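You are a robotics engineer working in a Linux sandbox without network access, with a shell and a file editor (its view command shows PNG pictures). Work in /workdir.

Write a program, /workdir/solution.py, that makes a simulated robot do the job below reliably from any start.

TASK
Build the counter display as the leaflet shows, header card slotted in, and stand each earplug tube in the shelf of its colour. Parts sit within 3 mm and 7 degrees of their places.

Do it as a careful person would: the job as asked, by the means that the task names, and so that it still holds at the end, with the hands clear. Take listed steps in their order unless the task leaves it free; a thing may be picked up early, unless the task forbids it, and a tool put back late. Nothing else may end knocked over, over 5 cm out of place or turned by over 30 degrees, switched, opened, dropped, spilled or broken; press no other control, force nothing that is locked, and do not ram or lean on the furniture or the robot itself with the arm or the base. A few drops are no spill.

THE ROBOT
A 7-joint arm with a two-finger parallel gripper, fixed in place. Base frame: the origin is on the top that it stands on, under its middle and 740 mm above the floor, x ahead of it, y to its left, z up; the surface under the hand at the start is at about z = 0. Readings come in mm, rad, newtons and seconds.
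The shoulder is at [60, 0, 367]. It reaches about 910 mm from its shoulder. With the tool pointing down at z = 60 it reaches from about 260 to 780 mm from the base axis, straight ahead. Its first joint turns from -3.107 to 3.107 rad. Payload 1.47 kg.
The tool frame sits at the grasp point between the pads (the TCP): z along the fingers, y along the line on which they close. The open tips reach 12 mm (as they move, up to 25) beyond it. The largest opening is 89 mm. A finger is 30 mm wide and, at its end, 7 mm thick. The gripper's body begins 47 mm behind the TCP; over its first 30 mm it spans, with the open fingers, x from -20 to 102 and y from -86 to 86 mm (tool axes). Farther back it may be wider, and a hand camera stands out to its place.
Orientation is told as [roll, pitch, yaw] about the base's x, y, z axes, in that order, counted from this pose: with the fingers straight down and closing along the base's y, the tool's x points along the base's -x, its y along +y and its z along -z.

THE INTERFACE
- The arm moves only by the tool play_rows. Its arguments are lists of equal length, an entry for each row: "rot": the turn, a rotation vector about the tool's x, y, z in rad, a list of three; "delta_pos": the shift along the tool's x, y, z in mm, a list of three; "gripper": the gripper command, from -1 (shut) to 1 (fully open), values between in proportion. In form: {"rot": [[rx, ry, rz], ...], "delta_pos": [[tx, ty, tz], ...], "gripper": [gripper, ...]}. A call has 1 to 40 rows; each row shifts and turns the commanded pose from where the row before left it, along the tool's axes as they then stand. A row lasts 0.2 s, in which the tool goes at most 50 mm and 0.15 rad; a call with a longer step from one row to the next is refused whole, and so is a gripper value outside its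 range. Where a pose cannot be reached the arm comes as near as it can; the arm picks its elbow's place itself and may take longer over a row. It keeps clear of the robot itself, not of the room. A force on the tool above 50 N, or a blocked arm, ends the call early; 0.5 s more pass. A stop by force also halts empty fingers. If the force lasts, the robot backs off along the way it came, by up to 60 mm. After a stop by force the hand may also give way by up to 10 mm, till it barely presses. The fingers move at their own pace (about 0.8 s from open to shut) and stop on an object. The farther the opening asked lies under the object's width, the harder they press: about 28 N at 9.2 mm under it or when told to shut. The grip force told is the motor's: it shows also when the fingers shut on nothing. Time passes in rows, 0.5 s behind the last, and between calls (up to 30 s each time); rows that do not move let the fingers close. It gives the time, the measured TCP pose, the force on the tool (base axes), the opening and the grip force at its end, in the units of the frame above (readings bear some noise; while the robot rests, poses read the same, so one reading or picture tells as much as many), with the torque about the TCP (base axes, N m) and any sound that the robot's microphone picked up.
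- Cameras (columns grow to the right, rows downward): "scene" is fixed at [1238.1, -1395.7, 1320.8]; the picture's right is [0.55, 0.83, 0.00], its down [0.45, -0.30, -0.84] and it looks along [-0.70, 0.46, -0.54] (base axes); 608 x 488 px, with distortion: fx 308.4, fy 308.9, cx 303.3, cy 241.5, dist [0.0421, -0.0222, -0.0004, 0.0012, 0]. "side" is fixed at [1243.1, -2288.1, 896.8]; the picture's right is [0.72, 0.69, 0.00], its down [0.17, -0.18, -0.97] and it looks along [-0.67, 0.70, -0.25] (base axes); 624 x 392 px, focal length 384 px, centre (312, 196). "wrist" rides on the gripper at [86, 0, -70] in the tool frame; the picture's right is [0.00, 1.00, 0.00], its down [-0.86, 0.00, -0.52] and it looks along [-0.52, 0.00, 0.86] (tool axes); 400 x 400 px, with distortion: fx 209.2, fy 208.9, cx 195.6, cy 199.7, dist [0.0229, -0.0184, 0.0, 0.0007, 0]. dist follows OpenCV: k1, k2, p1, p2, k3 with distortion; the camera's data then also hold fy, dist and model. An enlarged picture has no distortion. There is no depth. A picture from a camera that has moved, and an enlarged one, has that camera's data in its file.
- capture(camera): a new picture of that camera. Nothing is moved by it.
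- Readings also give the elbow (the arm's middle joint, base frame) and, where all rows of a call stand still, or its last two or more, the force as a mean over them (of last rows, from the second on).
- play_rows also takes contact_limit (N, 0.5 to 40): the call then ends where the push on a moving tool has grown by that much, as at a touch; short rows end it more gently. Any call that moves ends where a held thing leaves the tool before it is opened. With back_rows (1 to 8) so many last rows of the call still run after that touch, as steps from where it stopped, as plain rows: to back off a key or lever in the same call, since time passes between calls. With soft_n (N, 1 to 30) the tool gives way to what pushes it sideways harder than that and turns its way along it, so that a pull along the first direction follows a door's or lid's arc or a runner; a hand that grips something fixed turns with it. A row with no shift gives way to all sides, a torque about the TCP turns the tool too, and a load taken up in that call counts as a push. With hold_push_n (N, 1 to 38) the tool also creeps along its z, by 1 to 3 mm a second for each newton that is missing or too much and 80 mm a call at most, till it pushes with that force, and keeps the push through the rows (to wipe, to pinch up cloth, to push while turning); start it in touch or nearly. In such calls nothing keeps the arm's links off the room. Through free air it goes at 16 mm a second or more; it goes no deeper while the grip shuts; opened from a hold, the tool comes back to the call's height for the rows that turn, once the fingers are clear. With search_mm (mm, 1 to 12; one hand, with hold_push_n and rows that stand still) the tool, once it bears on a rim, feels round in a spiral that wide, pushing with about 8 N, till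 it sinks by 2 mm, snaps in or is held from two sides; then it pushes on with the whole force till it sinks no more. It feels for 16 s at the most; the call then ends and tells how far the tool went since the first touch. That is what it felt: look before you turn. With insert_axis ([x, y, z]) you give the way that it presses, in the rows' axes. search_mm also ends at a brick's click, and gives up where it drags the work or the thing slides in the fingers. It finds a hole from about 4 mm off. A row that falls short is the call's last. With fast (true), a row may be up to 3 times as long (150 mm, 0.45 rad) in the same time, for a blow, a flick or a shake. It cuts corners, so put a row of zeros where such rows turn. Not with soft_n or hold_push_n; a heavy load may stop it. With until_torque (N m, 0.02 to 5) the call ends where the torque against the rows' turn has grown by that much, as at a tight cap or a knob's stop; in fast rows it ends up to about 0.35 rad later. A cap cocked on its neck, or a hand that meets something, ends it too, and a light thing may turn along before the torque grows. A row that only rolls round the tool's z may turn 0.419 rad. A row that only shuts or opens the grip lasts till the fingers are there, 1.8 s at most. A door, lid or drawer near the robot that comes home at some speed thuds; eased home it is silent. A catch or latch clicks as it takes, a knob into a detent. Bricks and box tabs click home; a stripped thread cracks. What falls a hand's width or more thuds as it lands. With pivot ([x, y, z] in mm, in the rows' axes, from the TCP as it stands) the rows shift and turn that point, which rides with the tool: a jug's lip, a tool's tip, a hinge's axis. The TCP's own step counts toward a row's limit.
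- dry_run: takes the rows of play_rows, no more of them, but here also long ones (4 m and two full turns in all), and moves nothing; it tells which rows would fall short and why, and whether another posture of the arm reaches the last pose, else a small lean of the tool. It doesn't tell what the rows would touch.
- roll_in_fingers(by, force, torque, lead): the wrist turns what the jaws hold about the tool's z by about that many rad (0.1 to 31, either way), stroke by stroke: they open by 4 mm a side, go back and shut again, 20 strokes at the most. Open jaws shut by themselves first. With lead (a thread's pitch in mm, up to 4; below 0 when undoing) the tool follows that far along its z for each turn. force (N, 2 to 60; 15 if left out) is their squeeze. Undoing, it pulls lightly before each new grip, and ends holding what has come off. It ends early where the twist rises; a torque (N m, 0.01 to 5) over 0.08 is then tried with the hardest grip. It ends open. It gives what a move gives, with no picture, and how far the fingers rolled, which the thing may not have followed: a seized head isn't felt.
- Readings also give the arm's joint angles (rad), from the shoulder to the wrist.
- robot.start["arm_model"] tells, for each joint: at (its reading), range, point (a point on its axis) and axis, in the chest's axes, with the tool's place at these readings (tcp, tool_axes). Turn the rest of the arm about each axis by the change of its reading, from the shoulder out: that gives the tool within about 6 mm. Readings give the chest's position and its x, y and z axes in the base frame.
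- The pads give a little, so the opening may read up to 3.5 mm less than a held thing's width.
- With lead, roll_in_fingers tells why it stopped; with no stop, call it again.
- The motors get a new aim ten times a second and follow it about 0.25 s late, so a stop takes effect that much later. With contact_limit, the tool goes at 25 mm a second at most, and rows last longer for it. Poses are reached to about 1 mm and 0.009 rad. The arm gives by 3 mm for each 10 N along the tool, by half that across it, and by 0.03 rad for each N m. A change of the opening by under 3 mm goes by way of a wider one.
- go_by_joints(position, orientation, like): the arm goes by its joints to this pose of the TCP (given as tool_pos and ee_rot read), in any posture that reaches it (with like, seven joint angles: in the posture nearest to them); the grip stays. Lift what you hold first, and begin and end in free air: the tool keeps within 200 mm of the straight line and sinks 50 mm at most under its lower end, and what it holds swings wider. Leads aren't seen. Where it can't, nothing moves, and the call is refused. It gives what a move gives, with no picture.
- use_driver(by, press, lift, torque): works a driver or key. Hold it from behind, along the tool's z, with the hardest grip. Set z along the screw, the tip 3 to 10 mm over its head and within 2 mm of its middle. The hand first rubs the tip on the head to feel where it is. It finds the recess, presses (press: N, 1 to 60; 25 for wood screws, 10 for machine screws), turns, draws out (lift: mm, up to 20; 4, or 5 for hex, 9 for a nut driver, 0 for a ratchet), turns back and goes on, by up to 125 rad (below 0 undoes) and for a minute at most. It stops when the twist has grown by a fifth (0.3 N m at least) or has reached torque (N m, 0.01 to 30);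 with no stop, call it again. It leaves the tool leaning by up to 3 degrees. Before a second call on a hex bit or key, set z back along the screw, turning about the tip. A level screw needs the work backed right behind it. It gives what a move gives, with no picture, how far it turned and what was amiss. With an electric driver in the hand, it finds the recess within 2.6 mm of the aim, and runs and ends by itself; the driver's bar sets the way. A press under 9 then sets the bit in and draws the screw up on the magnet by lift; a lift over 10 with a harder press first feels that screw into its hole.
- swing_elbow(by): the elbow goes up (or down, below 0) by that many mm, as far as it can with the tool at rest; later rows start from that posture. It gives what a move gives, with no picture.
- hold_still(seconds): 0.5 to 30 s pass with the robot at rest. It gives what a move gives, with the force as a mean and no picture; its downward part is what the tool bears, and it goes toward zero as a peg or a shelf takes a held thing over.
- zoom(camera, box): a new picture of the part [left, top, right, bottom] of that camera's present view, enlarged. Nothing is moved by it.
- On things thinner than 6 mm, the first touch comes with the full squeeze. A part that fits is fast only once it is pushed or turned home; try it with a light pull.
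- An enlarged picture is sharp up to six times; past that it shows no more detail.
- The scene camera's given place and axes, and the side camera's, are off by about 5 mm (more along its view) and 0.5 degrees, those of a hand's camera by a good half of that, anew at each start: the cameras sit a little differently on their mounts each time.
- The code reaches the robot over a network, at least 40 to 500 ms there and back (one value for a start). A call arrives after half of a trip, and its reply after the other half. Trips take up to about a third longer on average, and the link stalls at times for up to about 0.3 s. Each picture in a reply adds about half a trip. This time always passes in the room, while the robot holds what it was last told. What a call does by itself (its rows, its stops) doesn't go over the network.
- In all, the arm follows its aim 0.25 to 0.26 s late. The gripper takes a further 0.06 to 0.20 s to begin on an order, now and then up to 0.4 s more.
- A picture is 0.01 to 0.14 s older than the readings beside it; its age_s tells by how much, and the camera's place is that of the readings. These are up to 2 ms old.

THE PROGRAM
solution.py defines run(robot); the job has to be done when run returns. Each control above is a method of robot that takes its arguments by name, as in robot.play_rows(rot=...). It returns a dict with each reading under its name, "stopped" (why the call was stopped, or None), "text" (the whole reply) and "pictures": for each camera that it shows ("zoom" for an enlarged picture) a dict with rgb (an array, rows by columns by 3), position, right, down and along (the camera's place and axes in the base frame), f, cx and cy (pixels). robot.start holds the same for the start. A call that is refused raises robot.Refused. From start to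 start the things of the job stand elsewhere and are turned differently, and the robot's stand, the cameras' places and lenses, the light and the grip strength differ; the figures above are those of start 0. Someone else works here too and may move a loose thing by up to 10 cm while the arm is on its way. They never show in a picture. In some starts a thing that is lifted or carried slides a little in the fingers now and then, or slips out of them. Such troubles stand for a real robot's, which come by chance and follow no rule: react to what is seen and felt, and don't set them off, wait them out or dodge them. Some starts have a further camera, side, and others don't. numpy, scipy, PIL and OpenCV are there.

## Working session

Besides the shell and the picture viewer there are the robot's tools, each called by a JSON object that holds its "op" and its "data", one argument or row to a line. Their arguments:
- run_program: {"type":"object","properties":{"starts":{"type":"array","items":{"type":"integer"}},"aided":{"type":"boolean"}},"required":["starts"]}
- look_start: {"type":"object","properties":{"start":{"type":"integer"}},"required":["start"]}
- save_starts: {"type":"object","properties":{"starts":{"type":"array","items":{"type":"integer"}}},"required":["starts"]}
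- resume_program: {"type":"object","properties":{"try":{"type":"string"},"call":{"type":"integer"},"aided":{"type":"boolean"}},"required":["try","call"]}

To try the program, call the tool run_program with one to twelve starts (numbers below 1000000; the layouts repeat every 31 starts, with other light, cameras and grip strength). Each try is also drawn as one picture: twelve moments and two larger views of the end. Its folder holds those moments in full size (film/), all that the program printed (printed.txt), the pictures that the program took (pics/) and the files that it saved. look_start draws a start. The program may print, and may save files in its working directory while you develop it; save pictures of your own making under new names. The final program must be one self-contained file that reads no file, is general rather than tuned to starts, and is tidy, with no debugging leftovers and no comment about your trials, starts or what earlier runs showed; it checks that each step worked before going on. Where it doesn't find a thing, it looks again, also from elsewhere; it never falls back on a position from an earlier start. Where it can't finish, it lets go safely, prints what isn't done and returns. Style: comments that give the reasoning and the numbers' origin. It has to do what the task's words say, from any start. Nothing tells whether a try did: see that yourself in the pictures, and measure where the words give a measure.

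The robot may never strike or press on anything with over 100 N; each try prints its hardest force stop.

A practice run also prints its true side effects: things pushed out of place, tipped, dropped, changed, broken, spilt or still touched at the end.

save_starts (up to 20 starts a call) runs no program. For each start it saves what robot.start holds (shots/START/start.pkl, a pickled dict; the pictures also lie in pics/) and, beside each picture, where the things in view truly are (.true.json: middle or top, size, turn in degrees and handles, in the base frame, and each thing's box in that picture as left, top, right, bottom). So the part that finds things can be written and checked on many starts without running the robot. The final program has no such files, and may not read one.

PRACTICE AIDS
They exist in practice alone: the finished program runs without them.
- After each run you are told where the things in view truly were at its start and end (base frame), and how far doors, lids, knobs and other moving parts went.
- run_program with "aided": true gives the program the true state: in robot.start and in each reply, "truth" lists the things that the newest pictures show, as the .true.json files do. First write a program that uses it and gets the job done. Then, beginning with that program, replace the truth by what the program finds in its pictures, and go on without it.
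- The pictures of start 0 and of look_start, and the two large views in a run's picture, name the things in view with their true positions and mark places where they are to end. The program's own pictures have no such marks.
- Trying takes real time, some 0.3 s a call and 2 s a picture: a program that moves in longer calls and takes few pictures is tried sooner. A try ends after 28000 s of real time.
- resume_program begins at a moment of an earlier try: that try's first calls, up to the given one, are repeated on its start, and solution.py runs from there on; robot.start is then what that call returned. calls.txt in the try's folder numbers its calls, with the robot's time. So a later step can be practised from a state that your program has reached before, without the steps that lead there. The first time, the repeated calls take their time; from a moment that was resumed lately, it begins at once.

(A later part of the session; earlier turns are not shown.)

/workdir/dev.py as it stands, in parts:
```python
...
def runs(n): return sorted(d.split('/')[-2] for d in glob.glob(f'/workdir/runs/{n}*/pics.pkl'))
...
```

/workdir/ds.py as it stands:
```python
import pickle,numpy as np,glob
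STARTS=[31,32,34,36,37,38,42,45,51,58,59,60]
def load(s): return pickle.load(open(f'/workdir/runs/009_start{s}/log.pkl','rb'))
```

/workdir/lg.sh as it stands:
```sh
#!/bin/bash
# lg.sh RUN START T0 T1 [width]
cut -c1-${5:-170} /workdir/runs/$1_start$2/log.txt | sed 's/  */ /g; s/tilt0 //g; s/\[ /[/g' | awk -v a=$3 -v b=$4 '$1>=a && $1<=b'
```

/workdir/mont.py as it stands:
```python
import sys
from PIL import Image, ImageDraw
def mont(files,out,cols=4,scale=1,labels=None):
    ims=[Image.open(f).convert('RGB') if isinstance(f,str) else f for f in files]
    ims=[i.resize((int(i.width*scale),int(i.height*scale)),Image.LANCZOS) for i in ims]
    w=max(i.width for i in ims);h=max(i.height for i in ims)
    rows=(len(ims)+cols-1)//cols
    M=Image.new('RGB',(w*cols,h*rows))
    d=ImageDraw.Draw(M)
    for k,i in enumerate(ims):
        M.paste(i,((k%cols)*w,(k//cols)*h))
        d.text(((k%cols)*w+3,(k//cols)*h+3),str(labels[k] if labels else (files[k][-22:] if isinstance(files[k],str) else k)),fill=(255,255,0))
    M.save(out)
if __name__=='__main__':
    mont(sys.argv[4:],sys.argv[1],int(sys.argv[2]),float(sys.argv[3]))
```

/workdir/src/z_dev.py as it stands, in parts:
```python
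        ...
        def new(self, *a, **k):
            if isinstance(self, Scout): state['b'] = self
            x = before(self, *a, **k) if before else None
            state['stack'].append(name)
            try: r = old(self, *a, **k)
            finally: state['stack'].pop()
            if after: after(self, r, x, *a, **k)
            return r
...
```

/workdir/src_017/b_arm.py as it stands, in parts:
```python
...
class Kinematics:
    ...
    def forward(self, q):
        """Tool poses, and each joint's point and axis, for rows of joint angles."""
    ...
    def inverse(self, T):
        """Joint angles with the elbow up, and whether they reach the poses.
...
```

{"op": "run_program", "data": {
  "starts": [62,64,65,71,72,70,75,77],
  "aided": true
}}

```text
start 62: the program ran to its end; ended at 319 s after 163 calls; force stops 0; side effects: display side is still touched; picture: runs/018_start62/film.png
truly, at the start (base frame, mm): stepped side middle [220.0, 230.0, 76.0], turned 0.0 degrees; stepped side middle [300.0, 230.0, 76.0], turned 0.0 degrees; display shelf middle [695.0, 260.0, 19.0], turned 0.0 degrees; display shelf middle [647.0, 367.0, 19.0], turned 178.0 degrees; earplug tube middle [710.0, 62.0, 27.0], turned -4.0 degrees; earplug tube middle [601.0, 120.0, 38.0], turned 50.0 degrees; display shelf middle [695.0, 190.0, 19.0], turned 0.0 degrees; earplug tube middle [791.0, 54.0, 27.0], turned -124.0 degrees; earplug tube middle [387.0, 61.0, 9.0], turned 178.0 degrees; earplug tube middle [837.0, 58.0, 27.0], turned 129.0 degrees; header card middle [260.0, 342.0, 51.0], turned 0.0 degrees
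truly, at the end (base frame, mm): stepped side middle [212.0, 230.0, 78.0], turned 0.0 degrees; stepped side middle [284.0, 224.0, 32.0], turned 0.0 degrees; display shelf middle [695.0, 260.0, 19.0], turned 0.0 degrees; earplug tube middle [261.0, 214.0, 20.0], turned -88.0 degrees; earplug tube middle [254.0, 299.0, 38.0], turned -164.0 degrees; display shelf middle [647.0, 367.0, 19.0], turned 178.0 degrees; earplug tube middle [185.0, 163.0, 38.0], turned -79.0 degrees; display shelf middle [695.0, 190.0, 19.0], turned 0.0 degrees; earplug tube middle [837.0, 58.0, 27.0], turned 129.0 degrees; header card middle [260.0, 342.0, 51.0], turned 0.0 degrees; display board middle [470.0, 230.0, 12.0], turned 0.0 degrees; display plinth middle [470.0, 230.0, 19.0], turned 0.0 degrees; towel middle [14.0, 485.0, 20.0], its own corners [[35.0, 388.0, 26.0], [-39.0, 371.0, 3.0], [-36.0, 418.0, 14.0], [128.0, 512.0, 12.0]], 27% lying open; display leaflet middle [463.0, 503.0, 133.0], turned 0.0 degrees; earplug board middle [470.0, 330.0, -234.0], turned 180.0 degrees
Stopped: there is no free way.
While clearing the hand: there is no free way.
Not in place: wood side, wood side, red shelf, green shelf, blue shelf, header card, blue tube, blue tube, blue tube, green tube, green tube, green tube, red tube, red tube, red tube

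start 64: the program ran to its end; ended at 769 s after 449 calls; force stops 0; side effects: none; picture: runs/018_start64/film.png
truly, at the start (base frame, mm): stepped side middle [247.0, 148.0, 76.0], turned -45.0 degrees; stepped side middle [304.0, 92.0, 76.0], turned -45.0 degrees; display shelf middle [605.0, -166.0, 19.0], turned -45.0 degrees; earplug tube middle [542.0, -367.0, 27.0], turned -71.0 degrees; display shelf middle [683.0, -119.0, 19.0], turned 141.0 degrees; earplug tube middle [438.0, 112.0, 38.0], turned -91.0 degrees; earplug tube middle [567.0, -54.0, 38.0], turned 37.0 degrees; earplug tube middle [494.0, -386.0, 27.0], turned 60.0 degrees; display shelf middle [555.0, -216.0, 19.0], turned -45.0 degrees; earplug tube middle [475.0, -338.0, 27.0], turned -173.0 degrees; earplug tube middle [264.0, -108.0, 27.0], turned -120.0 degrees; earplug tube middle [605.0, -391.0, 27.0], turned -9.0 degrees; header card middle [355.0, 199.0, 51.0], turned -45.0 degrees; display leaflet middle [635.0, 156.0, 133.0], turned -44.0 degrees; display plinth middle [424.0, -28.0, 19.0], turned -45.0 degrees; display board middle [424.0, -28.0, 12.0], turned -45.0 degrees
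truly, at the end (base frame, mm): stepped side middle [371.0, 24.0, 81.0], turned -45.0 degrees; stepped side middle [477.0, -82.0, 81.0], turned -45.0 degrees; display shelf middle [392.0, -62.0, 47.0], turned -45.0 degrees; earplug tube middle [542.0, -367.0, 27.0], turned -71.0 degrees; earplug tube middle [291.0, 199.0, 30.0], turned -51.0 degrees; earplug tube middle [245.0, 233.0, 38.0], turned 53.0 degrees; display shelf middle [419.0, -34.0, 72.0], turned 135.0 degrees; earplug tube middle [438.0, 112.0, 38.0], turned -91.0 degrees; earplug tube middle [567.0, -54.0, 38.0], turned 37.0 degrees; earplug tube middle [494.0, -386.0, 27.0], turned 60.0 degrees; display shelf middle [445.0, -8.0, 97.0], turned -45.0 degrees; earplug tube middle [475.0, -338.0, 27.0], turned -173.0 degrees; earplug tube middle [264.0, -108.0, 27.0], turned -120.0 degrees; earplug tube middle [605.0, -391.0, 27.0], turned -9.0 degrees; header card middle [464.0, 12.0, 134.0], turned -45.0 degrees; display plinth middle [424.0, -28.0, 19.0], turned -45.0 degrees
CRASH                         ^^^^^^^^^^^^^^^^^^^^^^^^^^^^^^^
RuntimeError: CARD DONE

start 65: the program ran to its end; ended at 1412 s after 764 calls; force stops 0; side effects: none; picture: runs/018_start65/film.png
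truly, at the start (base frame, mm): stepped side middle [220.0, 180.0, 76.0], turned 0.0 degrees; stepped side middle [300.0, 180.0, 76.0], turned 0.0 degrees; display shelf middle [854.0, 116.0, 13.0], turned -110.0 degrees; earplug tube middle [435.0, 12.0, 9.0], turned 7.0 degrees; earplug tube middle [269.0, 255.0, 38.0], turned 153.0 degrees; earplug tube middle [180.0, 109.0, 38.0], turned 56.0 degrees; display shelf middle [698.0, 243.0, 19.0], turned -23.0 degrees; earplug tube middle [258.0, 136.0, 38.0], turned 144.0 degrees; earplug tube middle [783.0, 350.0, 9.0], turned 5.0 degrees; earplug tube middle [380.0, 305.0, 38.0], turned -172.0 degrees; display shelf middle [695.0, 140.0, 19.0], turned 0.0 degrees; earplug tube middle [778.0, 43.0, 38.0], turned -115.0 degrees; earplug tube middle [276.0, 70.0, 38.0], turned 25.0 degrees; earplug tube middle [432.0, 286.0, 38.0], turned 83.0 degrees; header card middle [260.0, 292.0, 51.0], turned 0.0 degrees; display plinth middle [470.0, 180.0, 19.0], turned 0.0 degrees
truly, at the end (base frame, mm): stepped side middle [545.0, 179.0, 81.0], turned 0.0 degrees; stepped side middle [395.0, 180.0, 81.0], turned 0.0 degrees; display shelf middle [470.0, 133.0, 47.0], turned 180.0 degrees; earplug tube middle [435.0, 12.0, 9.0], turned 7.0 degrees; earplug tube middle [247.0, 268.0, 20.0], turned -91.0 degrees; earplug tube middle [180.0, 109.0, 38.0], turned 56.0 degrees; display shelf middle [470.0, 171.0, 72.0], turned 180.0 degrees; earplug tube middle [258.0, 136.0, 38.0], turned 144.0 degrees; earplug tube middle [783.0, 350.0, 9.0], turned 5.0 degrees; earplug tube middle [380.0, 305.0, 38.0], turned -172.0 degrees; display shelf middle [470.0, 209.0, 97.0], turned -1.0 degrees; earplug tube middle [778.0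, 43.0, 38.0], turned -115.0 degrees; earplug tube middle [276.0, 70.0, 38.0], turned 25.0 degrees; header card middle [470.0, 236.0, 134.0], turned -1.0 degrees; display plinth middle [470.0, 180.0, 19.0], turned 0.0 degrees; display board middle [470.0, 180.0, 12.0], turned 0.0 degrees
CRASH                         ^^^^^^^^^^^^^^^^^^^^^^^^^^^^^^^
RuntimeError: CARD DONE

start 71: the program ran to its end; ended at 1529 s after 789 calls; force stops 0; side effects: none; picture: runs/018_start71/film.png
truly, at the start (base frame, mm): stepped side middle [70.0, 280.0, 76.0], turned 0.0 degrees; stepped side middle [150.0, 280.0, 76.0], turned 0.0 degrees; display shelf middle [717.0, 172.0, 8.0], turned 114.0 degrees; earplug tube middle [494.0, 319.0, 38.0], turned 38.0 degrees; earplug tube middle [298.0, 395.0, 38.0], turned -65.0 degrees; display shelf middle [644.0, 373.0, 19.0], turned 36.0 degrees; earplug tube middle [516.0, 282.0, 38.0], turned 14.0 degrees; earplug tube middle [640.0, 145.0, 38.0], turned -44.0 degrees; display shelf middle [545.0, 240.0, 19.0], turned 0.0 degrees; earplug tube middle [555.0, 81.0, 27.0], turned 137.0 degrees; earplug tube middle [601.0, 70.0, 27.0], turned -149.0 degrees; header card middle [110.0, 392.0, 51.0], turned 0.0 degrees; display plinth middle [320.0, 280.0, 19.0], turned 0.0 degrees; display board middle [320.0, 280.0, 12.0], turned 0.0 degrees; display leaflet middle [279.0, 536.0, 133.0], turned -1.0 degrees
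truly, at the end (base frame, mm): stepped side middle [245.0, 279.0, 81.0], turned 0.0 degrees; stepped side middle [395.0, 279.0, 81.0], turned 0.0 degrees; display shelf middle [321.0, 233.0, 47.0], turned -180.0 degrees; earplug tube middle [494.0, 319.0, 38.0], turned 38.0 degrees; earplug tube middle [98.0, 355.0, 38.0], turned 138.0 degrees; earplug tube middle [298.0, 395.0, 38.0], turned -65.0 degrees; display shelf middle [320.0, 271.0, 72.0], turned 0.0 degrees; earplug tube middle [22.0, 337.0, 38.0], turned -91.0 degrees; earplug tube middle [516.0, 282.0, 38.0], turned 14.0 degrees; earplug tube middle [628.0, 84.0, 9.0], turned -86.0 degrees; display shelf middle [320.0, 309.0, 97.0], turned -180.0 degrees; earplug tube middle [555.0, 81.0, 27.0], turned 137.0 degrees; earplug tube middle [199.0, 259.0, 38.0], turned 44.0 degrees; earplug tube middle [601.0, 70.0, 27.0], turned -149.0 degrees; header card middle [87.0, 408.0, 20.0], turned -1.0 degrees; display plinth middle [320.0, 279.0, 19.0], turned 0.0 degrees
Stopped: there is no way to grasp the header card.
Not in place: header card, blue tube, blue tube, blue tube, green tube, green tube, green tube, red tube, red tube, red tube

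start 72: the program ran to its end; ended at 1486 s after 709 calls; force stops 0; side effects: none; picture: runs/018_start72/film.png
truly, at the start (base frame, mm): stepped side middle [247.0, 148.0, 76.0], turned -45.0 degrees; stepped side middle [304.0, 92.0, 76.0], turned -45.0 degrees; display shelf middle [605.0, -166.0, 19.0], turned -45.0 degrees; earplug tube middle [503.0, -323.0, 27.0], turned -175.0 degrees; earplug tube middle [221.0, -116.0, 27.0], turned 154.0 degrees; display shelf middle [747.0, -151.0, 18.0], turned 98.0 degrees; earplug tube middle [439.0, -199.0, 38.0], turned 5.0 degrees; display shelf middle [555.0, -216.0, 19.0], turned -45.0 degrees; earplug tube middle [289.0, -69.0, 38.0], turned -69.0 degrees; earplug tube middle [260.0, -91.0, 27.0], turned -11.0 degrees; earplug tube middle [645.0, -352.0, 27.0], turned 174.0 degrees; header card middle [355.0, 199.0, 51.0], turned -45.0 degrees; display plinth middle [424.0, -28.0, 19.0], turned -45.0 degrees; display board middle [424.0, -28.0, 12.0], turned -45.0 degrees
truly, at the end (base frame, mm): stepped side middle [371.0, 25.0, 81.0], turned -45.0 degrees; stepped side middle [477.0, -81.0, 81.0], turned -45.0 degrees; display shelf middle [391.0, -61.0, 47.0], turned 135.0 degrees; earplug tube middle [503.0, -323.0, 27.0], turned -175.0 degrees; earplug tube middle [221.0, -116.0, 27.0], turned 154.0 degrees; display shelf middle [418.0, -34.0, 72.0], turned 135.0 degrees; display shelf middle [445.0, -7.0, 97.0], turned -45.0 degrees; earplug tube middle [645.0, -352.0, 27.0], turned 174.0 degrees; header card middle [357.0, 204.0, 106.0], turned -135.0 degrees; display plinth middle [424.0, -28.0, 19.0], turned -45.0 degrees; display board middle [424.0, -28.0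, 12.0], turned -45.0 degrees; display leaflet middle [615.0, 162.0, 133.0], turned -45.0 degrees; towel middle [282.0, 475.0, 20.0], its own corners [[228.0, 391.0, 26.0], [163.0, 431.0, 3.0], [199.0, 463.0, 14.0], [381.0, 413.0, 12.0]], 27% lying open
Stopped: the hand can't get over the board.
Not in place: header card, blue tube, blue tube, blue tube, green tube, green tube, green tube, red tube, red tube, red tube

start 70: the program ran to its end; ended at 1435 s after 715 calls; force stops 0; side effects: none; picture: runs/018_start70/film.png
truly, at the start (base frame, mm): stepped side middle [247.0, 148.0, 76.0], turned -45.0 degrees; stepped side middle [304.0, 92.0, 76.0], turned -45.0 degrees; display shelf middle [605.0, -166.0, 19.0], turned -45.0 degrees; earplug tube middle [576.0, -20.0, 38.0], turned 144.0 degrees; earplug tube middle [370.0, 264.0, 9.0], turned -36.0 degrees; earplug tube middle [366.0, 108.0, 38.0], turned -43.0 degrees; display shelf middle [712.0, -104.0, 17.0], turned 48.0 degrees; earplug tube middle [336.0, 53.0, 38.0], turned -157.0 degrees; earplug tube middle [707.0, -242.0, 27.0], turned 48.0 degrees; earplug tube middle [298.0, -70.0, 38.0], turned -79.0 degrees; display shelf middle [555.0, -216.0, 19.0], turned -45.0 degrees; earplug tube middle [460.0, -339.0, 27.0], turned -83.0 degrees; earplug tube middle [467.0, 106.0, 38.0], turned -63.0 degrees; earplug tube middle [511.0, -353.0, 27.0], turned -158.0 degrees; header card middle [355.0, 199.0, 51.0], turned -45.0 degrees; display leaflet middle [623.0, 164.0, 133.0], turned -48.0 degrees
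truly, at the end (base frame, mm): stepped side middle [371.0, 24.0, 81.0], turned -45.0 degrees; stepped side middle [477.0, -82.0, 81.0], turned -45.0 degrees; display shelf middle [391.0, -62.0, 47.0], turned -45.0 degrees; earplug tube middle [576.0, -20.0, 38.0], turned 144.0 degrees; earplug tube middle [371.0, 266.0, 9.0], turned -39.0 degrees; earplug tube middle [366.0, 108.0, 38.0], turned -43.0 degrees; display shelf middle [419.0, -34.0, 72.0], turned -45.0 degrees; earplug tube middle [336.0, 53.0, 38.0], turned -157.0 degrees; earplug tube middle [707.0, -242.0, 27.0], turned 48.0 degrees; earplug tube middle [298.0, -70.0, 38.0], turned -79.0 degrees; display shelf middle [446.0, -8.0, 97.0], turned -45.0 degrees; earplug tube middle [460.0, -339.0, 27.0], turned -83.0 degrees; earplug tube middle [467.0, 106.0, 38.0], turned -63.0 degrees; earplug tube middle [511.0, -353.0, 27.0], turned -158.0 degrees; header card middle [464.0, 12.0, 134.0], turned -45.0 degrees; display plinth middle [424.0, -28.0, 19.0], turned -45.0 degrees
CRASH                         ^^^^^^^^^^^^^^^^^^^^^^^^^^^^^^^
RuntimeError: CARD DONE

start 75: the program ran to its end; ended at 1582 s after 859 calls; force stops 0; side effects: none; picture: runs/018_start75/film.png
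truly, at the start (base frame, mm): display shelf middle [545.0, 310.0, 19.0], turned 0.0 degrees; earplug tube middle [688.0, 306.0, 9.0], turned 86.0 degrees; earplug tube middle [264.0, 118.0, 27.0], turned -70.0 degrees; earplug tube middle [195.0, 250.0, 38.0], turned -61.0 degrees; display shelf middle [518.0, 399.0, 19.0], turned -178.0 degrees; earplug tube middle [646.0, 126.0, 27.0], turned 48.0 degrees; earplug tube middle [569.0, 113.0, 27.0], turned 102.0 degrees; display shelf middle [545.0, 240.0, 19.0], turned 0.0 degrees; earplug tube middle [657.0, 232.0, 38.0], turned 180.0 degrees; earplug tube middle [247.0, 172.0, 38.0], turned 142.0 degrees; earplug tube middle [493.0, 170.0, 38.0], turned 50.0 degrees; header card middle [110.0, 392.0, 51.0], turned 0.0 degrees; display plinth middle [320.0, 280.0, 19.0], turned 0.0 degrees; display board middle [320.0, 280.0, 12.0], turned 0.0 degrees
truly, at the end (base frame, mm): stepped side middle [245.0, 281.0, 81.0], turned 0.0 degrees; stepped side middle [395.0, 281.0, 81.0], turned 0.0 degrees; display shelf middle [320.0, 235.0, 47.0], turned -180.0 degrees; earplug tube middle [688.0, 306.0, 9.0], turned 86.0 degrees; earplug tube middle [264.0, 118.0, 27.0], turned -70.0 degrees; earplug tube middle [195.0, 250.0, 38.0], turned -61.0 degrees; display shelf middle [320.0, 272.0, 72.0], turned -180.0 degrees; earplug tube middle [34.0, 353.0, 38.0], turned 170.0 degrees; earplug tube middle [646.0, 126.0, 27.0], turned 48.0 degrees; earplug tube middle [569.0, 113.0, 27.0], turned 102.0 degrees; display shelf middle [319.0, 311.0, 97.0], turned 0.0 degrees; earplug tube middle [648.0, 238.0, 38.0], turned -164.0 degrees; earplug tube middle [247.0, 172.0, 38.0], turned 142.0 degrees; earplug tube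 middle [493.0, 170.0, 38.0], turned 50.0 degrees; header card middle [108.0, 402.0, 106.0], turned -90.0 degrees; display plinth middle [320.0, 280.0, 19.0], turned 0.0 degrees
Stopped: a move by the joints was refused: it found no way there; nothing moved.
Not in place: header card, blue tube, blue tube, blue tube, green tube, green tube, green tube, red tube, red tube, red tube

start 77: the program ran to its end; ended at 1278 s after 710 calls; force stops 0; side effects: none; picture: runs/018_start77/film.png
truly, at the start (base frame, mm): stepped side middle [70.0, 280.0, 76.0], turned 0.0 degrees; stepped side middle [150.0, 280.0, 76.0], turned 0.0 degrees; display shelf middle [545.0, 310.0, 19.0], turned 0.0 degrees; earplug tube middle [628.0, 81.0, 27.0], turned -80.0 degrees; display shelf middle [545.0, 380.0, 19.0], turned 0.0 degrees; earplug tube middle [717.0, 180.0, 27.0], turned -48.0 degrees; earplug tube middle [579.0, 89.0, 27.0], turned 138.0 degrees; display shelf middle [545.0, 240.0, 19.0], turned 0.0 degrees; earplug tube middle [577.0, 170.0, 38.0], turned 0.0 degrees; earplug tube middle [336.0, 384.0, 38.0], turned 105.0 degrees; earplug tube middle [685.0, 268.0, 27.0], turned -88.0 degrees; header card middle [110.0, 392.0, 51.0], turned 0.0 degrees; display plinth middle [320.0, 280.0, 19.0], turned 0.0 degrees; display board middle [320.0, 280.0, 12.0], turned 0.0 degrees
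truly, at the end (base frame, mm): stepped side middle [395.0, 280.0, 81.0], turned 0.0 degrees; stepped side middle [245.0, 279.0, 81.0], turned 0.0 degrees; display shelf middle [321.0, 234.0, 47.0], turned -180.0 degrees; earplug tube middle [628.0, 81.0, 27.0], turned -80.0 degrees; earplug tube middle [200.0, 210.0, 38.0], turned 109.0 degrees; earplug tube middle [196.0, 298.0, 38.0], turned -11.0 degrees; display shelf middle [320.0, 271.0, 72.0], turned 0.0 degrees; earplug tube middle [260.0, 150.0, 38.0], turned 164.0 degrees; earplug tube middle [717.0, 180.0, 27.0], turned -48.0 degrees; earplug tube middle [579.0, 89.0, 27.0], turned 138.0 degrees; display shelf middle [320.0, 309.0, 97.0], turned 0.0 degrees; earplug tube middle [577.0, 170.0, 38.0], turned 0.0 degrees; earplug tube middle [336.0, 384.0, 38.0], turned 105.0 degrees; earplug tube middle [685.0, 268.0, 27.0], turned -88.0 degrees; header card middle [110.0, 392.0, 106.0], turned -179.0 degrees; display plinth middle [320.0, 280.0, 19.0], turned 0.0 degrees
Stopped: a move by the joints was refused: it found no way there; nothing moved.
Not in place: header card, blue tube, blue tube, blue tube, green tube, green tube, green tube, red tube, red tube, red tube
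```

```bash
cd /workdir; ./lg.sh 018 62 150 9999 170 | grep -v -e plausible -e LOCATE | head -16; for s in 72 75 77; do echo == $s; ./lg.sh 018 $s 0 9999 190 | awk '/PICK header/{f=1} f' | grep -v -e plausible -e LOCATE -e tube | uniq -f1 | head -24; done
```

```text
 165 picked 4.7
 170 SABOTAGE
 170 !!!! Trying again: sabotage.
 256 close wood side #31 0.38/2264 [-124.3 -5.7 12.6] tilt72 yaw2 [err [0.8 0.4 0.3] tilt 72/73]
 275 close wood side #34 0.34/1594 [-249.2 -0.5 9.7] tilt8 yaw0 [err [0.7 -0.1 -2. ] tilt 8/8]
 293 close red tube #37 0.56/457 [-205.7 -15.4 20.1] tilt90v yaw-145 [err [-0.2 0.5 0. ] tilt 90/90]
 293 PICK wood side [-249.2 -0.5 9.7] tilt8 yaw0 tool [-260.7 16.8 89.5] tilt8v yaw-90 cost 0.7 open 18 call 154
 319 picked 5.5
 319 PUT wood side final [75. 0.2 16.1] yaw0 tool [75. 15.8 96.2] tilt0v yaw-90 
 319 !!!! Trying again: there is no free way.
 319 PUT wood side final [75. 0.2 16.1] yaw0 tool [75. 15.8 96.2] tilt0v yaw-90 
 319 !!!! Trying again: there is no free way.
 319 PUT wood side final [-75. 0.1 16.1] yaw0 tool [-75. 15.7 96.2] tilt0v yaw-90 
 319 !!!! Trying again: there is no free way.
 319 PUT wood side final [75. 0.2 16.1] yaw0 tool [75. 15.8 96.2] tilt0v yaw-90 
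 319 !!!! Trying again: there is no free way.
== 72
 974 PICK header card [-210. 112. 11.] yaw0 tool [-210. 112. 91.5] tilt0v yaw-0 cost 0.0 open 16 call 535
 999 picked 2.7
 1004 SABOTAGE
 1004 !!!! Trying again: sabotage.
 1068 close header card #122 0.38/1734 [-208.3 149.7 22.3] tilt90v yaw-11 [err [0.6 0.4 -1. ] tilt 90/90]
 1068 PICK header card [-208.3 149.7 22.3] tilt90v yaw-11 tool [-302.9 120.8 39.7] tilt54v yaw-11 cost 12.5 open 81 call 587
 1090 again #123 0.41/537 [-0.1 -0.4 0. ] [err [0.9 0.1 -1. ] tilt 90/90]
 1097 !!!! Trying again: the fingers did not get hold of the header card.
 1165 close header card #134 0.38/1734 [-208.3 149.7 22.7] tilt89v yaw-11 [err [0. -0.3 -0.9] tilt 91/90]
 1180 PICK header card [-208.3 149.7 22.7] tilt89v yaw-11 tool [-203.6 107.9 37.8] tilt55v yaw-12 cost 12.9 open 89 call 651
 1209 again #138 0.47/416 [0.1 -0.7 0. ] [err [0.6 -0.7 -0.9] tilt 91/90]
 1216 picked 80.1
 1216 PUT header card spot [-170. 112. 106.] tilt90 yaw-180 tool [-210. 96.1 93.6] tilt36v yaw-90 
 1224 inhand #139 0.51/310 used [0. 0. 0.] 0.0 op 80.1 [err [0.2 -0.1 -0.6] tilt 90/90]
 1231 push z -0.7 F [-0.4, -0.1, 14.7]
 1234 home 9.5 [0.1 3.1 8.8]
 1238 PUT header card spot [-170. 112. 106.] tilt90 yaw-180 tool [-210. 96.1 93.6] tilt36v yaw-90 MISS1
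 1241 inhand #141 0.50/315 used [-2.8 0. 1.5] 4.1 op 80.1 [err [-0.4 1.7 -0.6] tilt 90/90]
 1248 push z -0.4 F [-1.8, 1.4, 11.0]
 1250 home 9.8 [0.6 2.1 9.4]
 1254 PUT header card spot [-170. 112. 106.] tilt90 yaw-180 tool [-210.4 94.7 92.1] tilt40v yaw-91 MISS2
 1257 inhand #143 0.51/307 used [-1.2 -0.2 -0.3] 4.6 op 80.1 [err [-0.2 1.2 1.3] tilt 90/90]
 1264 push z -10.4 F [-2.5, 1.0, 12.3]
 1266 home 10.7 [-0.3 3.3 0.3]
== 75
 859 PICK header card [-210. 112. 11.] yaw0 tool [-210. 112. 91.5] tilt0v yaw180 cost 0.0 open 16 call 463
 888 picked 2.6
 892 SABOTAGE
 892 !!!! Trying again: sabotage.
 958 close header card #105 0.42/1716 [-204.3 131.6 41.4] tilt90 yaw1 [err [-0.9 0.9 0.6] tilt 90/90]
 977 PICK header card [-204.3 131.6 41.4] tilt90 yaw1 tool [-283.4 84.5 79.5] tilt37v yaw1 cost 11.9 open 81 call 527
 1001 REFUSED go_by_joints it found no way ther [1.76, 0.23, 0.16, 2.46, -0.66, 0.77, 1.36] [2.01, 0.3, 0.0, 2.38, -0.76, 0.93, 2.61] [2. 354. 116.] [3. 364. 123.]
 1001 !!!! Trying again: a move by the joints was refused: it found no way there; nothing moved.
 1036 PICK header card [-204.3 131.6 41.4] tilt90 yaw1 tool [-277.7 84.6 77.8] tilt37v yaw-179 cost 11.0 open 81 call 560
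 1058 REFUSED go_by_joints it found no way ther [1.79, -0.38, 0.04, 2.66, -0.47, 1.07, 0.38] [2.0, 0.3, 0.0, 2.39, -0.77, 0.92, -0.53] [65. 300. 255.] [9. 364. 121.]
 1058 !!!! Trying again: a move by the joints was refused: it found no way there; nothing moved.
 1095 PICK header card [-204.3 131.6 41.4] tilt90 yaw1 tool [-212.6 91.5 55.5] tilt37v yaw-179 cost 11.1 open 89 call 592
 1121 again #125 0.34/370 [2.1 -0.3 0. ] [err [1.5 0.6 0.6] tilt 90/90]
 1128 picked 80.2
 1128 PUT header card spot [-170. 112. 106.] tilt90 yaw180 tool [-210. 101.2 120.2] tilt36v yaw90 
 1136 inhand #126 0.36/373 used [0. 0. 0.] 0.0 op 80.2 [err [-0.5 -0.5 -1.4] tilt 90/89]
 1144 push z -9.0 F [-1.0, -1.7, 11.1]
 1147 home 7.9 [-1. 2.7 -1.1]
 1216 close header card #137 0.35/1076 [-171.1 122.6 106. ] tilt90v yaw-88 [err [0.7 -0.3 -0.1] tilt 90/90]
 1243 PICK header card [-171.1 122.6 106. ] tilt90v yaw-88 tool [-255.9 123.6 119.5] tilt56v yaw10 cost 1.8 open 16 call 677
 1269 REFUSED go_by_joints it found no way ther [1.93, 0.31, 0.05, 2.22, -0.64, 1.15, 1.25] [2.08, 0.46, 0.0, 2.08, -0.79, 1.37, 2.5] [19. 384. 164.] [19. 406. 175.]
 1269 !!!! Trying again: a move by the joints was refused: it found no way there; nothing moved.
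 1306 PICK header card [-171.1 122.6 106. ] tilt90v yaw-88 tool [-255.9 123.6 119.5] tilt56v yaw-170 cost 1.8 open 16 call 712
 1331 REFUSED go_by_joints it found no way ther [1.85, -0.1, 0.09, 2.37, -0.57, 1.34, -0.03] [2.08, 0.39, 0.0, 2.08, -0.78, 1.41, -0.69] [59. 338. 277.] [19. 406. 205.]
== 77
 356 PICK header card [-210. 112. 11.] yaw0 tool [-192.4 112. 94.8] tilt46v yaw-0 cost 11.5 open 16 aside call 198
 381 picked 3.0
 381 PUT header card spot [-170. 112. 106.] tilt90 yaw0 tool [-253.8 112. 123.5] tilt44v yaw-0 
 388 inhand #44 0.37/2207 used [0. 0. 0.] 0.0 op 3.0 [err [-1.2 -0.4 148.7] tilt 90/0]
 395 home -0.1 [0.4 0.2 -0.1]
 464 close header card #55 0.36/1083 [-169.9 112.4 105.9] tilt90 yaw-76 [err [-0.1 -0.1 -0. ] tilt 90/90]
 464 PICK wood side [-197.1 3. 14.8] tilt79 yaw2 tool [-298.3 88.2 54.9] tilt44v yaw169 cost 3.5 open 29 call 259
 484 !!!! Trying again: the wood side is no longer where it was seen.
 561 close wood side #67 0.40/2218 [-197. 2.3 14.9] tilt79 yaw1 [err [1. 0.1 -0.5] tilt 79/80]
 561 PICK wood side [-197. 2.3 14.9] tilt79 yaw1 tool [-269.5 66.7 49.3] tilt43v yaw169 cost 3.9 open 56 call 311
 580 again #68 0.25/577 [0. 0. 0.] [err [1. 0.1 -0.5] tilt 79/80]
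 590 picked 42.6
 590 PUT wood side final [-74.4 -1.1 16.1] yaw0 tool [-55.1 42.5 107.1] tilt36v yaw-180 
 598 inhand #69 0.31/527 used [0. 0. 0.] 0.0 op 42.6 [err [0.2 0.5 -1.1] tilt 0/1]
 603 home -1.1 [-0.1 0.6 -1.1]
 614 sits wood side True #71 0.39/756 1.9 [err [0.1 0.4 0.2] tilt 0/0] plinth [0.3 0.7 0.1] ti
 614 PICK red shelf [225.5 31. 18.4] yaw0 tool [225.5 31. 38.3] tilt0v yaw-180 cost 0.0 open 47 call 338
 634 again #72 0.50/541 [-0.3 -1.4 0. ] [err [-0.1 -0.4 -0.5] tilt 0/0]
 641 picked 33.8
 641 PUT red shelf final [0.5 -45.3 47.6] yaw0 tool [0.8 -45.3 67.4] tilt0v yaw0 
 650 inhand #73 0.46/385 used [0. 0. 0.] 0.0 op 33.8 [err [0.6 0.1 -0.3] tilt 0/0]
 654 home -1.3 [0.4 0.3 -1.3]
 665 sits red shelf True #75 0.48/793 0.9 [err [-0.3 -1.4 0.7] tilt 0/0] plinth [0.6 -0.6 0.1]
 665 PICK green shelf [225.5 100.4 18.4] yaw-0 tool [225.5 100.4 38.3] tilt0v yaw-0 cost 0.0 open 47 call 364
```

```bash
cd /workdir && grep -h REFUSED runs/01[5678]*/log.txt | sed 's/.*no way ther//' | awk '{print $8,$9,$10,$11,$12,$13,$14, "|", $(NF-2),$(NF-1),$NF}' | sort -u | awk 'NR%3==0' | head -40; python3 - <<'E'
from PIL import Image
a=Image.open('runs/018_start75/film/11_1582s.png');print(a.size);a.resize((a.width*2,a.height*2)).save('v/a.png')
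E
```

```text
[-1.0, -0.78, -0.05, 2.75, 0.2, 1.21, -1.36] | 222. -188. 304.]
[-1.12, -0.77, 0.0, 2.84, 0.47, 1.28, -2.09] | 239. -144. 283.]
[-1.13, -0.77, 0.0, 2.83, 0.47, 1.29, -2.1] | 236. -146. 285.]
[-1.13, -0.79, 0.0, 2.82, 0.46, 1.32, -2.09] | 236. -144. 292.]
[-1.13, -0.82, 0.0, 2.85, 0.46, 1.32, -2.08] | 233. -137. 288.]
[-1.14, -0.82, 0.0, 2.86, 0.46, 1.31, -2.09] | 231. -136. 283.]
[-1.15, -0.8, 0.0, 2.83, 0.46, 1.32, -2.1] | 230. -143. 288.]
[-1.15, -0.82, 0.0, 2.85, 0.46, 1.33, -2.1] | 230. -139. 287.]
[-1.15, -0.83, 0.0, 2.86, 0.46, 1.32, -2.1] | 229. -137. 285.]
[-1.15, -0.84, 0.0, 2.85, 0.46, 1.35, -2.09] | 229. -135. 292.]
[-1.15, -0.85, 0.0, 2.86, 0.46, 1.34, -2.09] | 229. -133. 288.]
[-1.18, -0.71, 0.0, 2.76, 0.34, 1.44, -2.46] | 200. -136. 286.]
[-1.19, -0.72, 0.0, 2.77, 0.33, 1.46, -2.47] | 196. -134. 287.]
[-1.19, -0.73, 0.0, 2.78, 0.33, 1.46, -2.47] | 196. -132. 285.]
[-1.2, -0.75, 0.0, 2.77, 0.33, 1.48, -2.46] | 194. -130. 292.]
[-1.23, -0.42, -0.02, 2.46, 0.16, 1.19, -1.16] | 192. -299. 320.]
[-1.23, -0.89, 0.0, 2.88, 0.44, 1.39, -2.15] | 209. -132. 285.]
[-1.24, -0.88, 0.0, 2.87, 0.44, 1.39, -2.16] | 209. -134. 285.]
[-1.31, -0.82, -0.04, 2.79, 0.26, 1.38, -2.41] | 163. -174. 294.]
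[-1.32, -0.62, -0.05, 2.69, 0.27, 1.23, -1.6] | 169. -232. 293.]
[-1.32, -0.66, -0.05, 2.71, 0.27, 1.24, -1.6] | 167. -224. 293.]
[-1.32, -0.67, 0.0, 2.75, 0.42, 1.34, -2.26] | 200. -181. 287.]
[-1.33, -0.8, -0.04, 2.8, 0.31, 1.3, -2.06] | 173. -192. 295.]
[-1.33, -0.81, -0.04, 2.8, 0.31, 1.3, -2.06] | 173. -192. 295.]
[-1.35, -0.87, 0.0, 2.8, 0.2, 1.51, -2.57] | 143. -146. 295.]
[-1.36, -0.83, -0.04, 2.8, 0.28, 1.36, -2.27] | 161. -181. 295.]
[-1.36, -0.83, -0.04, 2.8, 0.29, 1.36, -2.27] | 161. -181. 295.]
[-1.37, -0.68, -0.05, 2.74, 0.31, 1.21, -1.8] | 162. -228. 290.]
[-1.37, -0.9, 0.0, 2.81, 0.19, 1.52, -2.58] | 138. -143. 295.]
[-1.38, -0.73, -0.05, 2.77, 0.31, 1.23, -1.8] | 160. -220. 291.]
[-1.39, -0.73, -0.05, 2.77, 0.31, 1.23, -1.81] | 160. -219. 291.]
[-1.43, -0.71, -0.05, 2.77, 0.36, 1.24, -2.01] | 159. -223. 290.]
[-1.5, -0.69, -0.04, 2.73, 0.31, 1.16, -1.42] | 134. -255. 297.]
[-1.54, -0.86, 0.0, 2.81, 0.34, 1.53, -2.4] | 147. -150. 297.]
[-1.55, -0.65, -0.02, 2.66, 0.34, 1.26, -2.07] | 133. -256. 314.]
[-1.59, -0.69, -0.04, 2.75, 0.39, 1.22, -1.95] | 129. -247. 297.]
[0.46, 1.17, 0.0, 0.9, 0.07, 1.07, 0.55] | [684. 325. 88.]
[1.98, -0.53, 0.0, 2.64, -0.25, 1.3, 2.48] | 11. 245. 285.]
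[1.99, 0.03, 0.03, 2.31, -0.56, 1.36, 0.9] | 30. 340. 251.]
[2.0, 0.3, 0.0, 2.39, -0.77, 0.92, -0.53] | 9. 364. 121.]
(640, 400)
```

View /workdir/v/a.png

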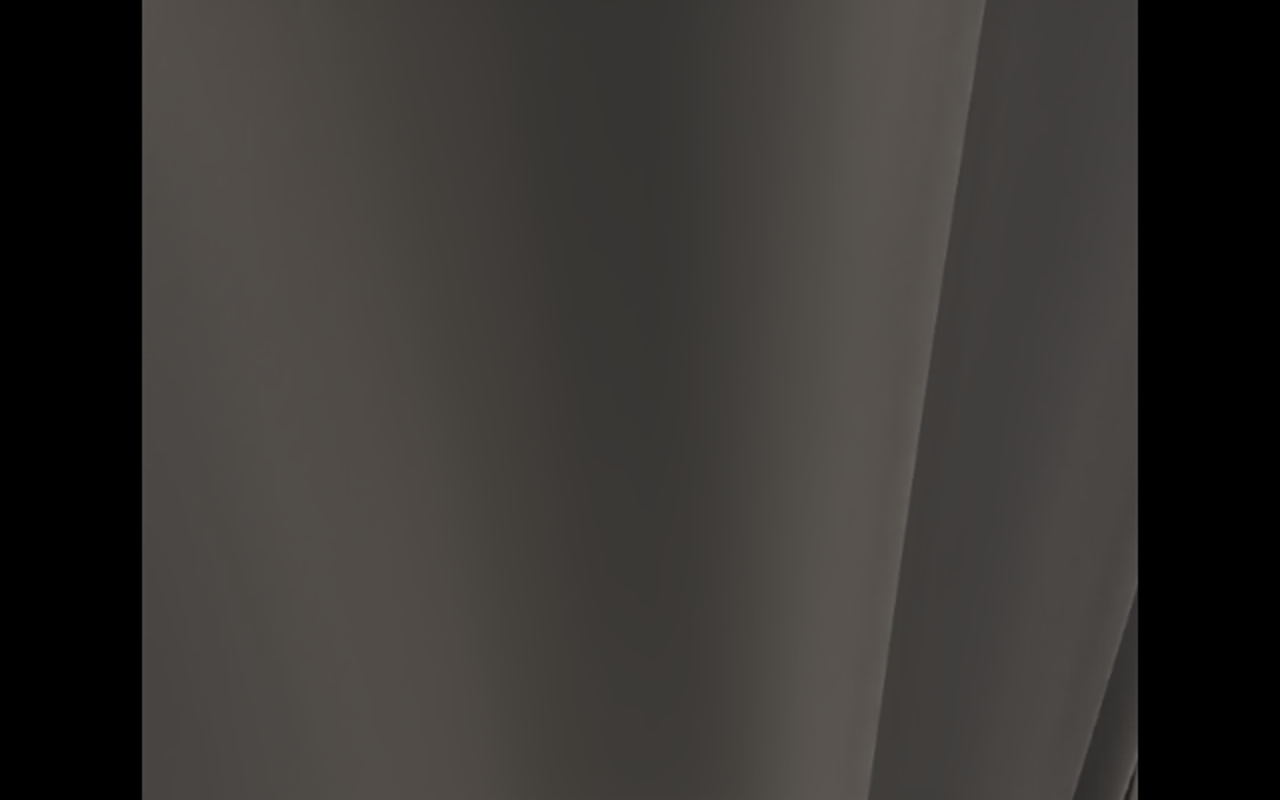

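```bash
cd /workdir && python3 - <<'E'
from PIL import Image
import glob
fs=glob.glob('shots/13/pics/*scene.png')+glob.glob('shots/13/pics/*side.png')+glob.glob('shots/1/pics/*scene.png')+glob.glob('shots/0/pics/*side.png');print(fs)
W=Image.new('RGB',(1300,1000))
for k,f in enumerate(fs[:4]): W.paste(Image.open(f),(k%2*650,k//2*500))
W.save('v/a.png')
E
```

```text
['shots/13/pics/000_scene.png', 'shots/1/pics/000_scene.png', 'shots/0/pics/000_side.png']
```

View /workdir/v/a.png

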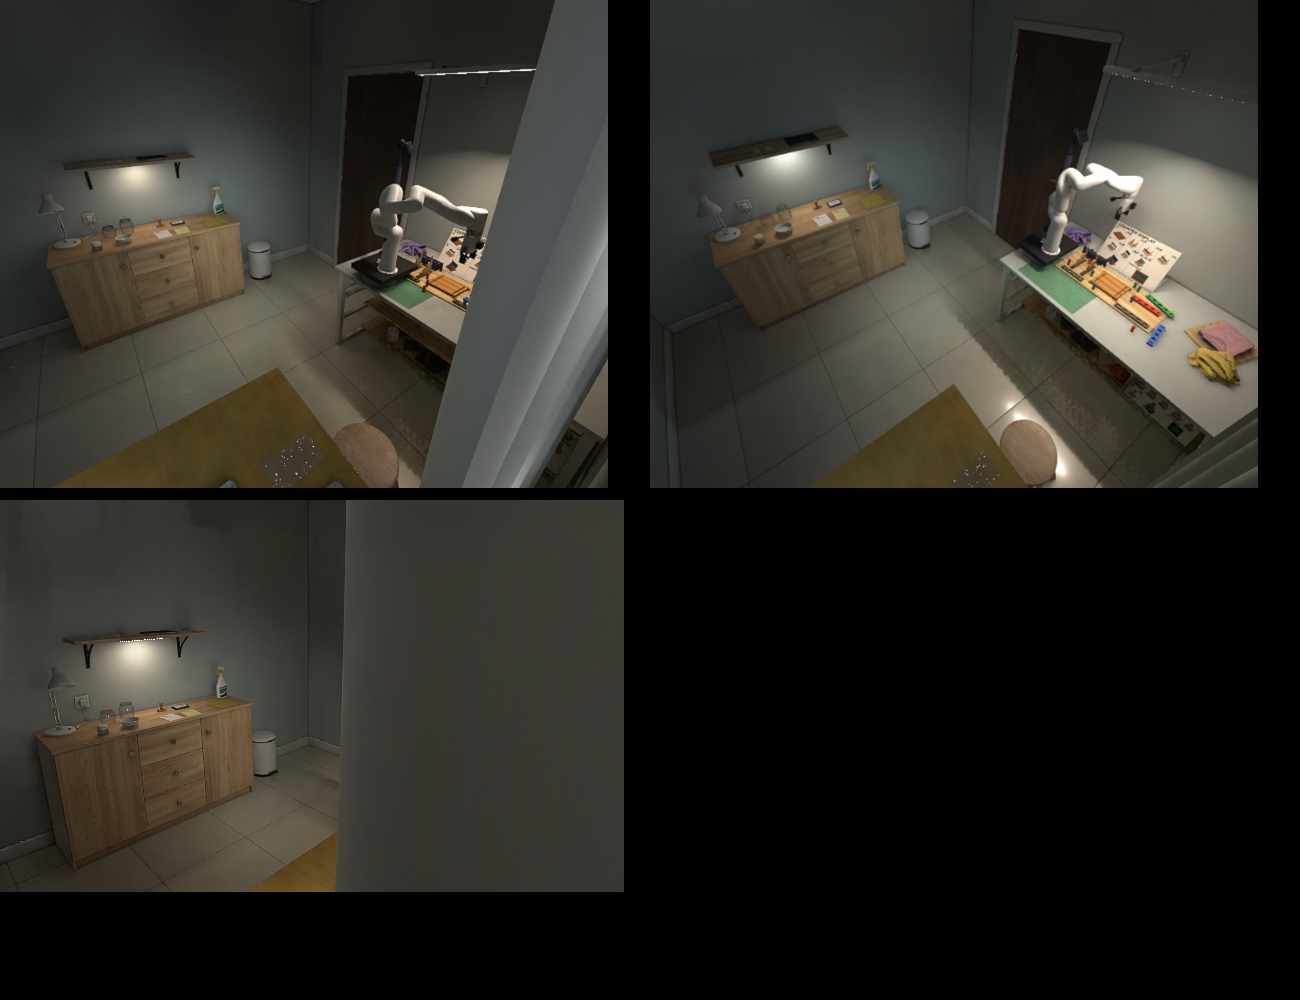

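```bash
cd /workdir && cat > t.py <<'E'
from dev import *
from PIL import ImageDraw
ims=[]
def proj(c,P):
    p=(np.array(P,float)-c['position'])@np.array([c['right'],c['down'],c['along']]).T
    K=np.array([[c['f'],0,c['cx']],[0,c.get('fy',c['f']),c['cy']],[0,0,1]])
    return cv2.projectPoints(p.reshape(-1,3),np.zeros(3),np.zeros(3),K,np.array(c.get('dist',[0]*5),float))[0][:,0]
seen=set()
for i in range(31):
    s=pickle.load(open(f'shots/{i}/start.pkl','rb'));c=s['pictures']['scene']
    key=tuple(np.round(np.array(c['position'][:2])/400))
    if key in seen: continue
    seen.add(key)
    u=proj(c,[(0,100,450)])[0];box=(int(u[0]-50),int(u[1]-85),int(u[0]+50),int(u[1]+85))
    im=Image.fromarray((255*(c['rgb']/255)**.5).astype(np.uint8)).crop(box).resize((400,680),Image.BICUBIC);d=ImageDraw.Draw(im)
    for xy,col in (((-40,180),'red'),):
        for z in range(100,1001,100):
            v=(proj(c,[(*xy,z)])[0]-box[:2])*4;d.ellipse([v[0]-2,v[1]-2,v[0]+2,v[1]+2],fill=col)
    d.text((5,5),str(np.round(c['position'])));ims.append(im)
W=Image.new('RGB',(1600,680))
print(len(ims))
for k,im in enumerate(ims[:4]): W.paste(im,(k*400,0))
W.save('v/a.png')
E
python3 t.py
```

```text
20
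```

View /workdir/v/a.png

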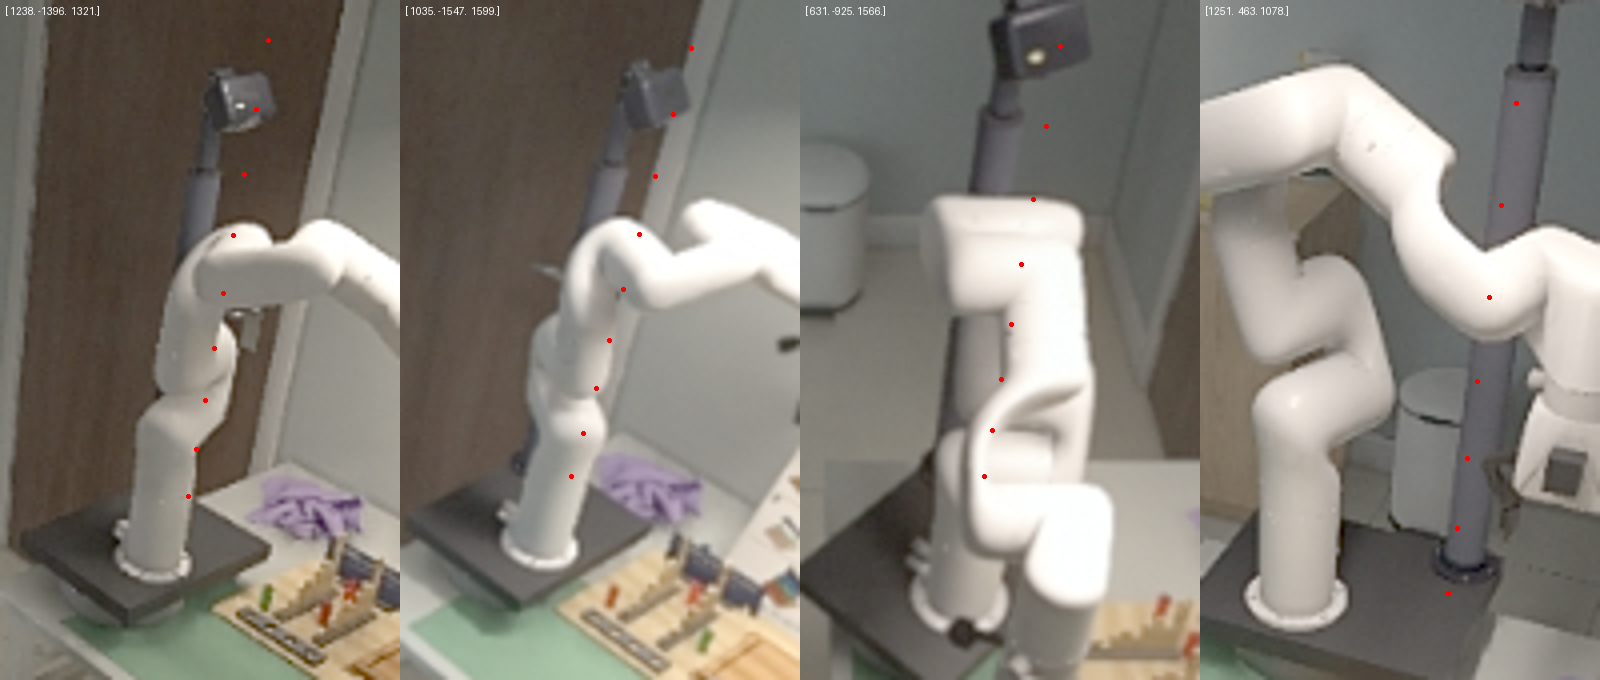

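```bash
cd /workdir && cat >> t.py <<'E'
cams=[];seen=set()
for i in range(31):
    s=pickle.load(open(f'shots/{i}/start.pkl','rb'));c=s['pictures']['scene']
    key=tuple(np.round(np.array(c['position'][:2])/400))
    if key in seen: continue
    seen.add(key);u=proj(c,[(0,100,450)])[0];cams.append((c,np.array([int(u[0]-50),int(u[1]-85)])))
obs=[(204,172),(610-400,163),(1003-800,113),(1531-1200,68)]
from scipy.optimize import least_squares
r=least_squares(lambda P:np.concatenate([(proj(c,[P])[0]-b)*4-o for (c,b),o in zip(cams,obs)]),[-100,170,740]);print(r.x,r.fun)
import re
Q=[];A=[]
for f in glob.glob('runs/01[5678]*/log.txt'):
    for l in open(f):
        if 'REFUSED' in l:
            m=re.findall(r'\[([^\]]*)\]',l);A.append(eval(m[0]));Q.append(eval(m[1]))
Q=np.unique(np.array(Q),axis=0);A=np.array(A)
OK=[]
print(KIN.forward(np.array([[0,0,0,1.57,0,1.57,0.]]))[1][0].round())
def dist(q):
    T,P,_=KIN.forward(q);P=np.concatenate([P[:,1:],T[:,None,:3,3]],1)
    L=P[:,:-1,None]+np.linspace(0,1,9)[:,None]*(P[:,1:]-P[:,:-1])[:,:,None]
    d=np.linalg.norm(L[...,:2]-r.x[:2],axis=-1).min(2);return d.min(1),d.argmin(1)
d,k=dist(Q);print(np.sort(d).round());print(k[np.argsort(d)])
d,k=dist(A);print(np.sort(d).round()[:20])
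T=np.array([x['tool'] for run in runs('016')+runs('018') for x in RL(run).L]);q,ok=KIN.inverse(T);d,k=dist(q[ok]);print(np.sort(d).round()[:60],k[np.argsort(d)][:60])
E
python3 t.py
```

```text
20
[-106.73  170.32  703.37] [ 4.91 -9.19  7.48 -1.84 -8.76 -9.17 -6.71 12.9 ]
[[ 60.   0. 367.]
 [ 60.   0. 367.]
 [ 60.   0. 660.]
 [112.   0. 660.]
 [455.   0. 738.]
 [455.   0. 738.]
 [531.   0. 641.]]
[ 38.  46.  47.  47.  48.  49.  50.  50.  51.  53.  53.  54.  55.  55.  55.  56.  56.  56.  58.  59.  63.  63.  63.  64.  64.  64.  66.  66.  76.  77.  77.  77.  78.
  78.  78.  78.  79.  79.  79.  79.  79.  79.  79.  80.  80.  80.  81.  81.  81.  81.  81.  81.  81.  82.  83.  83.  83.  83.  83.  83.  83.  83.  83.  83.  83.  83.
  83.  84.  85.  86.  92.  93.  93.  94.  94.  94.  95.  95.  95.  95.  96.  96.  98. 100. 100. 100. 102. 102. 102. 102. 102. 116. 119. 121. 121. 122. 122. 122. 124.
 124. 125. 125. 125. 125. 125. 126. 126. 127. 129. 130. 130. 130. 131. 131. 131. 133. 135. 137. 139. 141. 141. 144. 149. 154. 158. 159. 162. 162. 163. 163. 163. 168.
 169. 228. 229. 238. 238. 238. 238. 238.]
[2 2 2 2 2 4 2 2 2 4 4 4 2 2 0 2 2 2 2 2 2 2 4 2 2 2 0 4 2 2 2 2 0 2 2 2 2 0 0 0 2 2 0 0 0 0 0 2 0 0 2 0 4 0 0 0 4 0 0 0 0 0 0 0 3 0 0 0 0 3 0 0 0 0 0 0 0 0 0 0 0 1 1 1
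 1 0 1 1 1 1 1 1 1 1 1 0 0 0 0 0 0 1 1 1 0 1 1 0 0 0 0 0 1 1 1 1 0 1 0 1 1 0 0 1 1 1 0 1 1 1 1 1 1 0 0 0 0 0 0 0]
[ 64.  64.  64.  64.  65.  65.  66.  66.  82.  82.  90.  90.  90.  92.  98.  98. 100. 100. 101. 102.]
[17. 18. 19. 20. 20. 20. 20. 20. 20. 20. 20. 20. 20. 20. 20. 20. 20. 20. 20. 20. 20. 20. 20. 20. 20. 20. 20. 20. 21. 21. 21. 21. 21. 21. 21. 21. 21. 21. 21. 21. 21. 21.
 22. 22. 22. 22. 22. 23. 23. 23. 23. 23. 23. 23. 23. 23. 23. 23. 23. 24.] [0 0 0 0 0 0 0 0 0 0 0 0 0 0 0 0 0 0 0 0 0 0 0 0 0 0 0 0 0 0 0 0 0 0 0 0 0 0 0 0 0 0 0 0 0 0 0 0 0 0 0 0 0 0 0 0 0 0 0 0]
```

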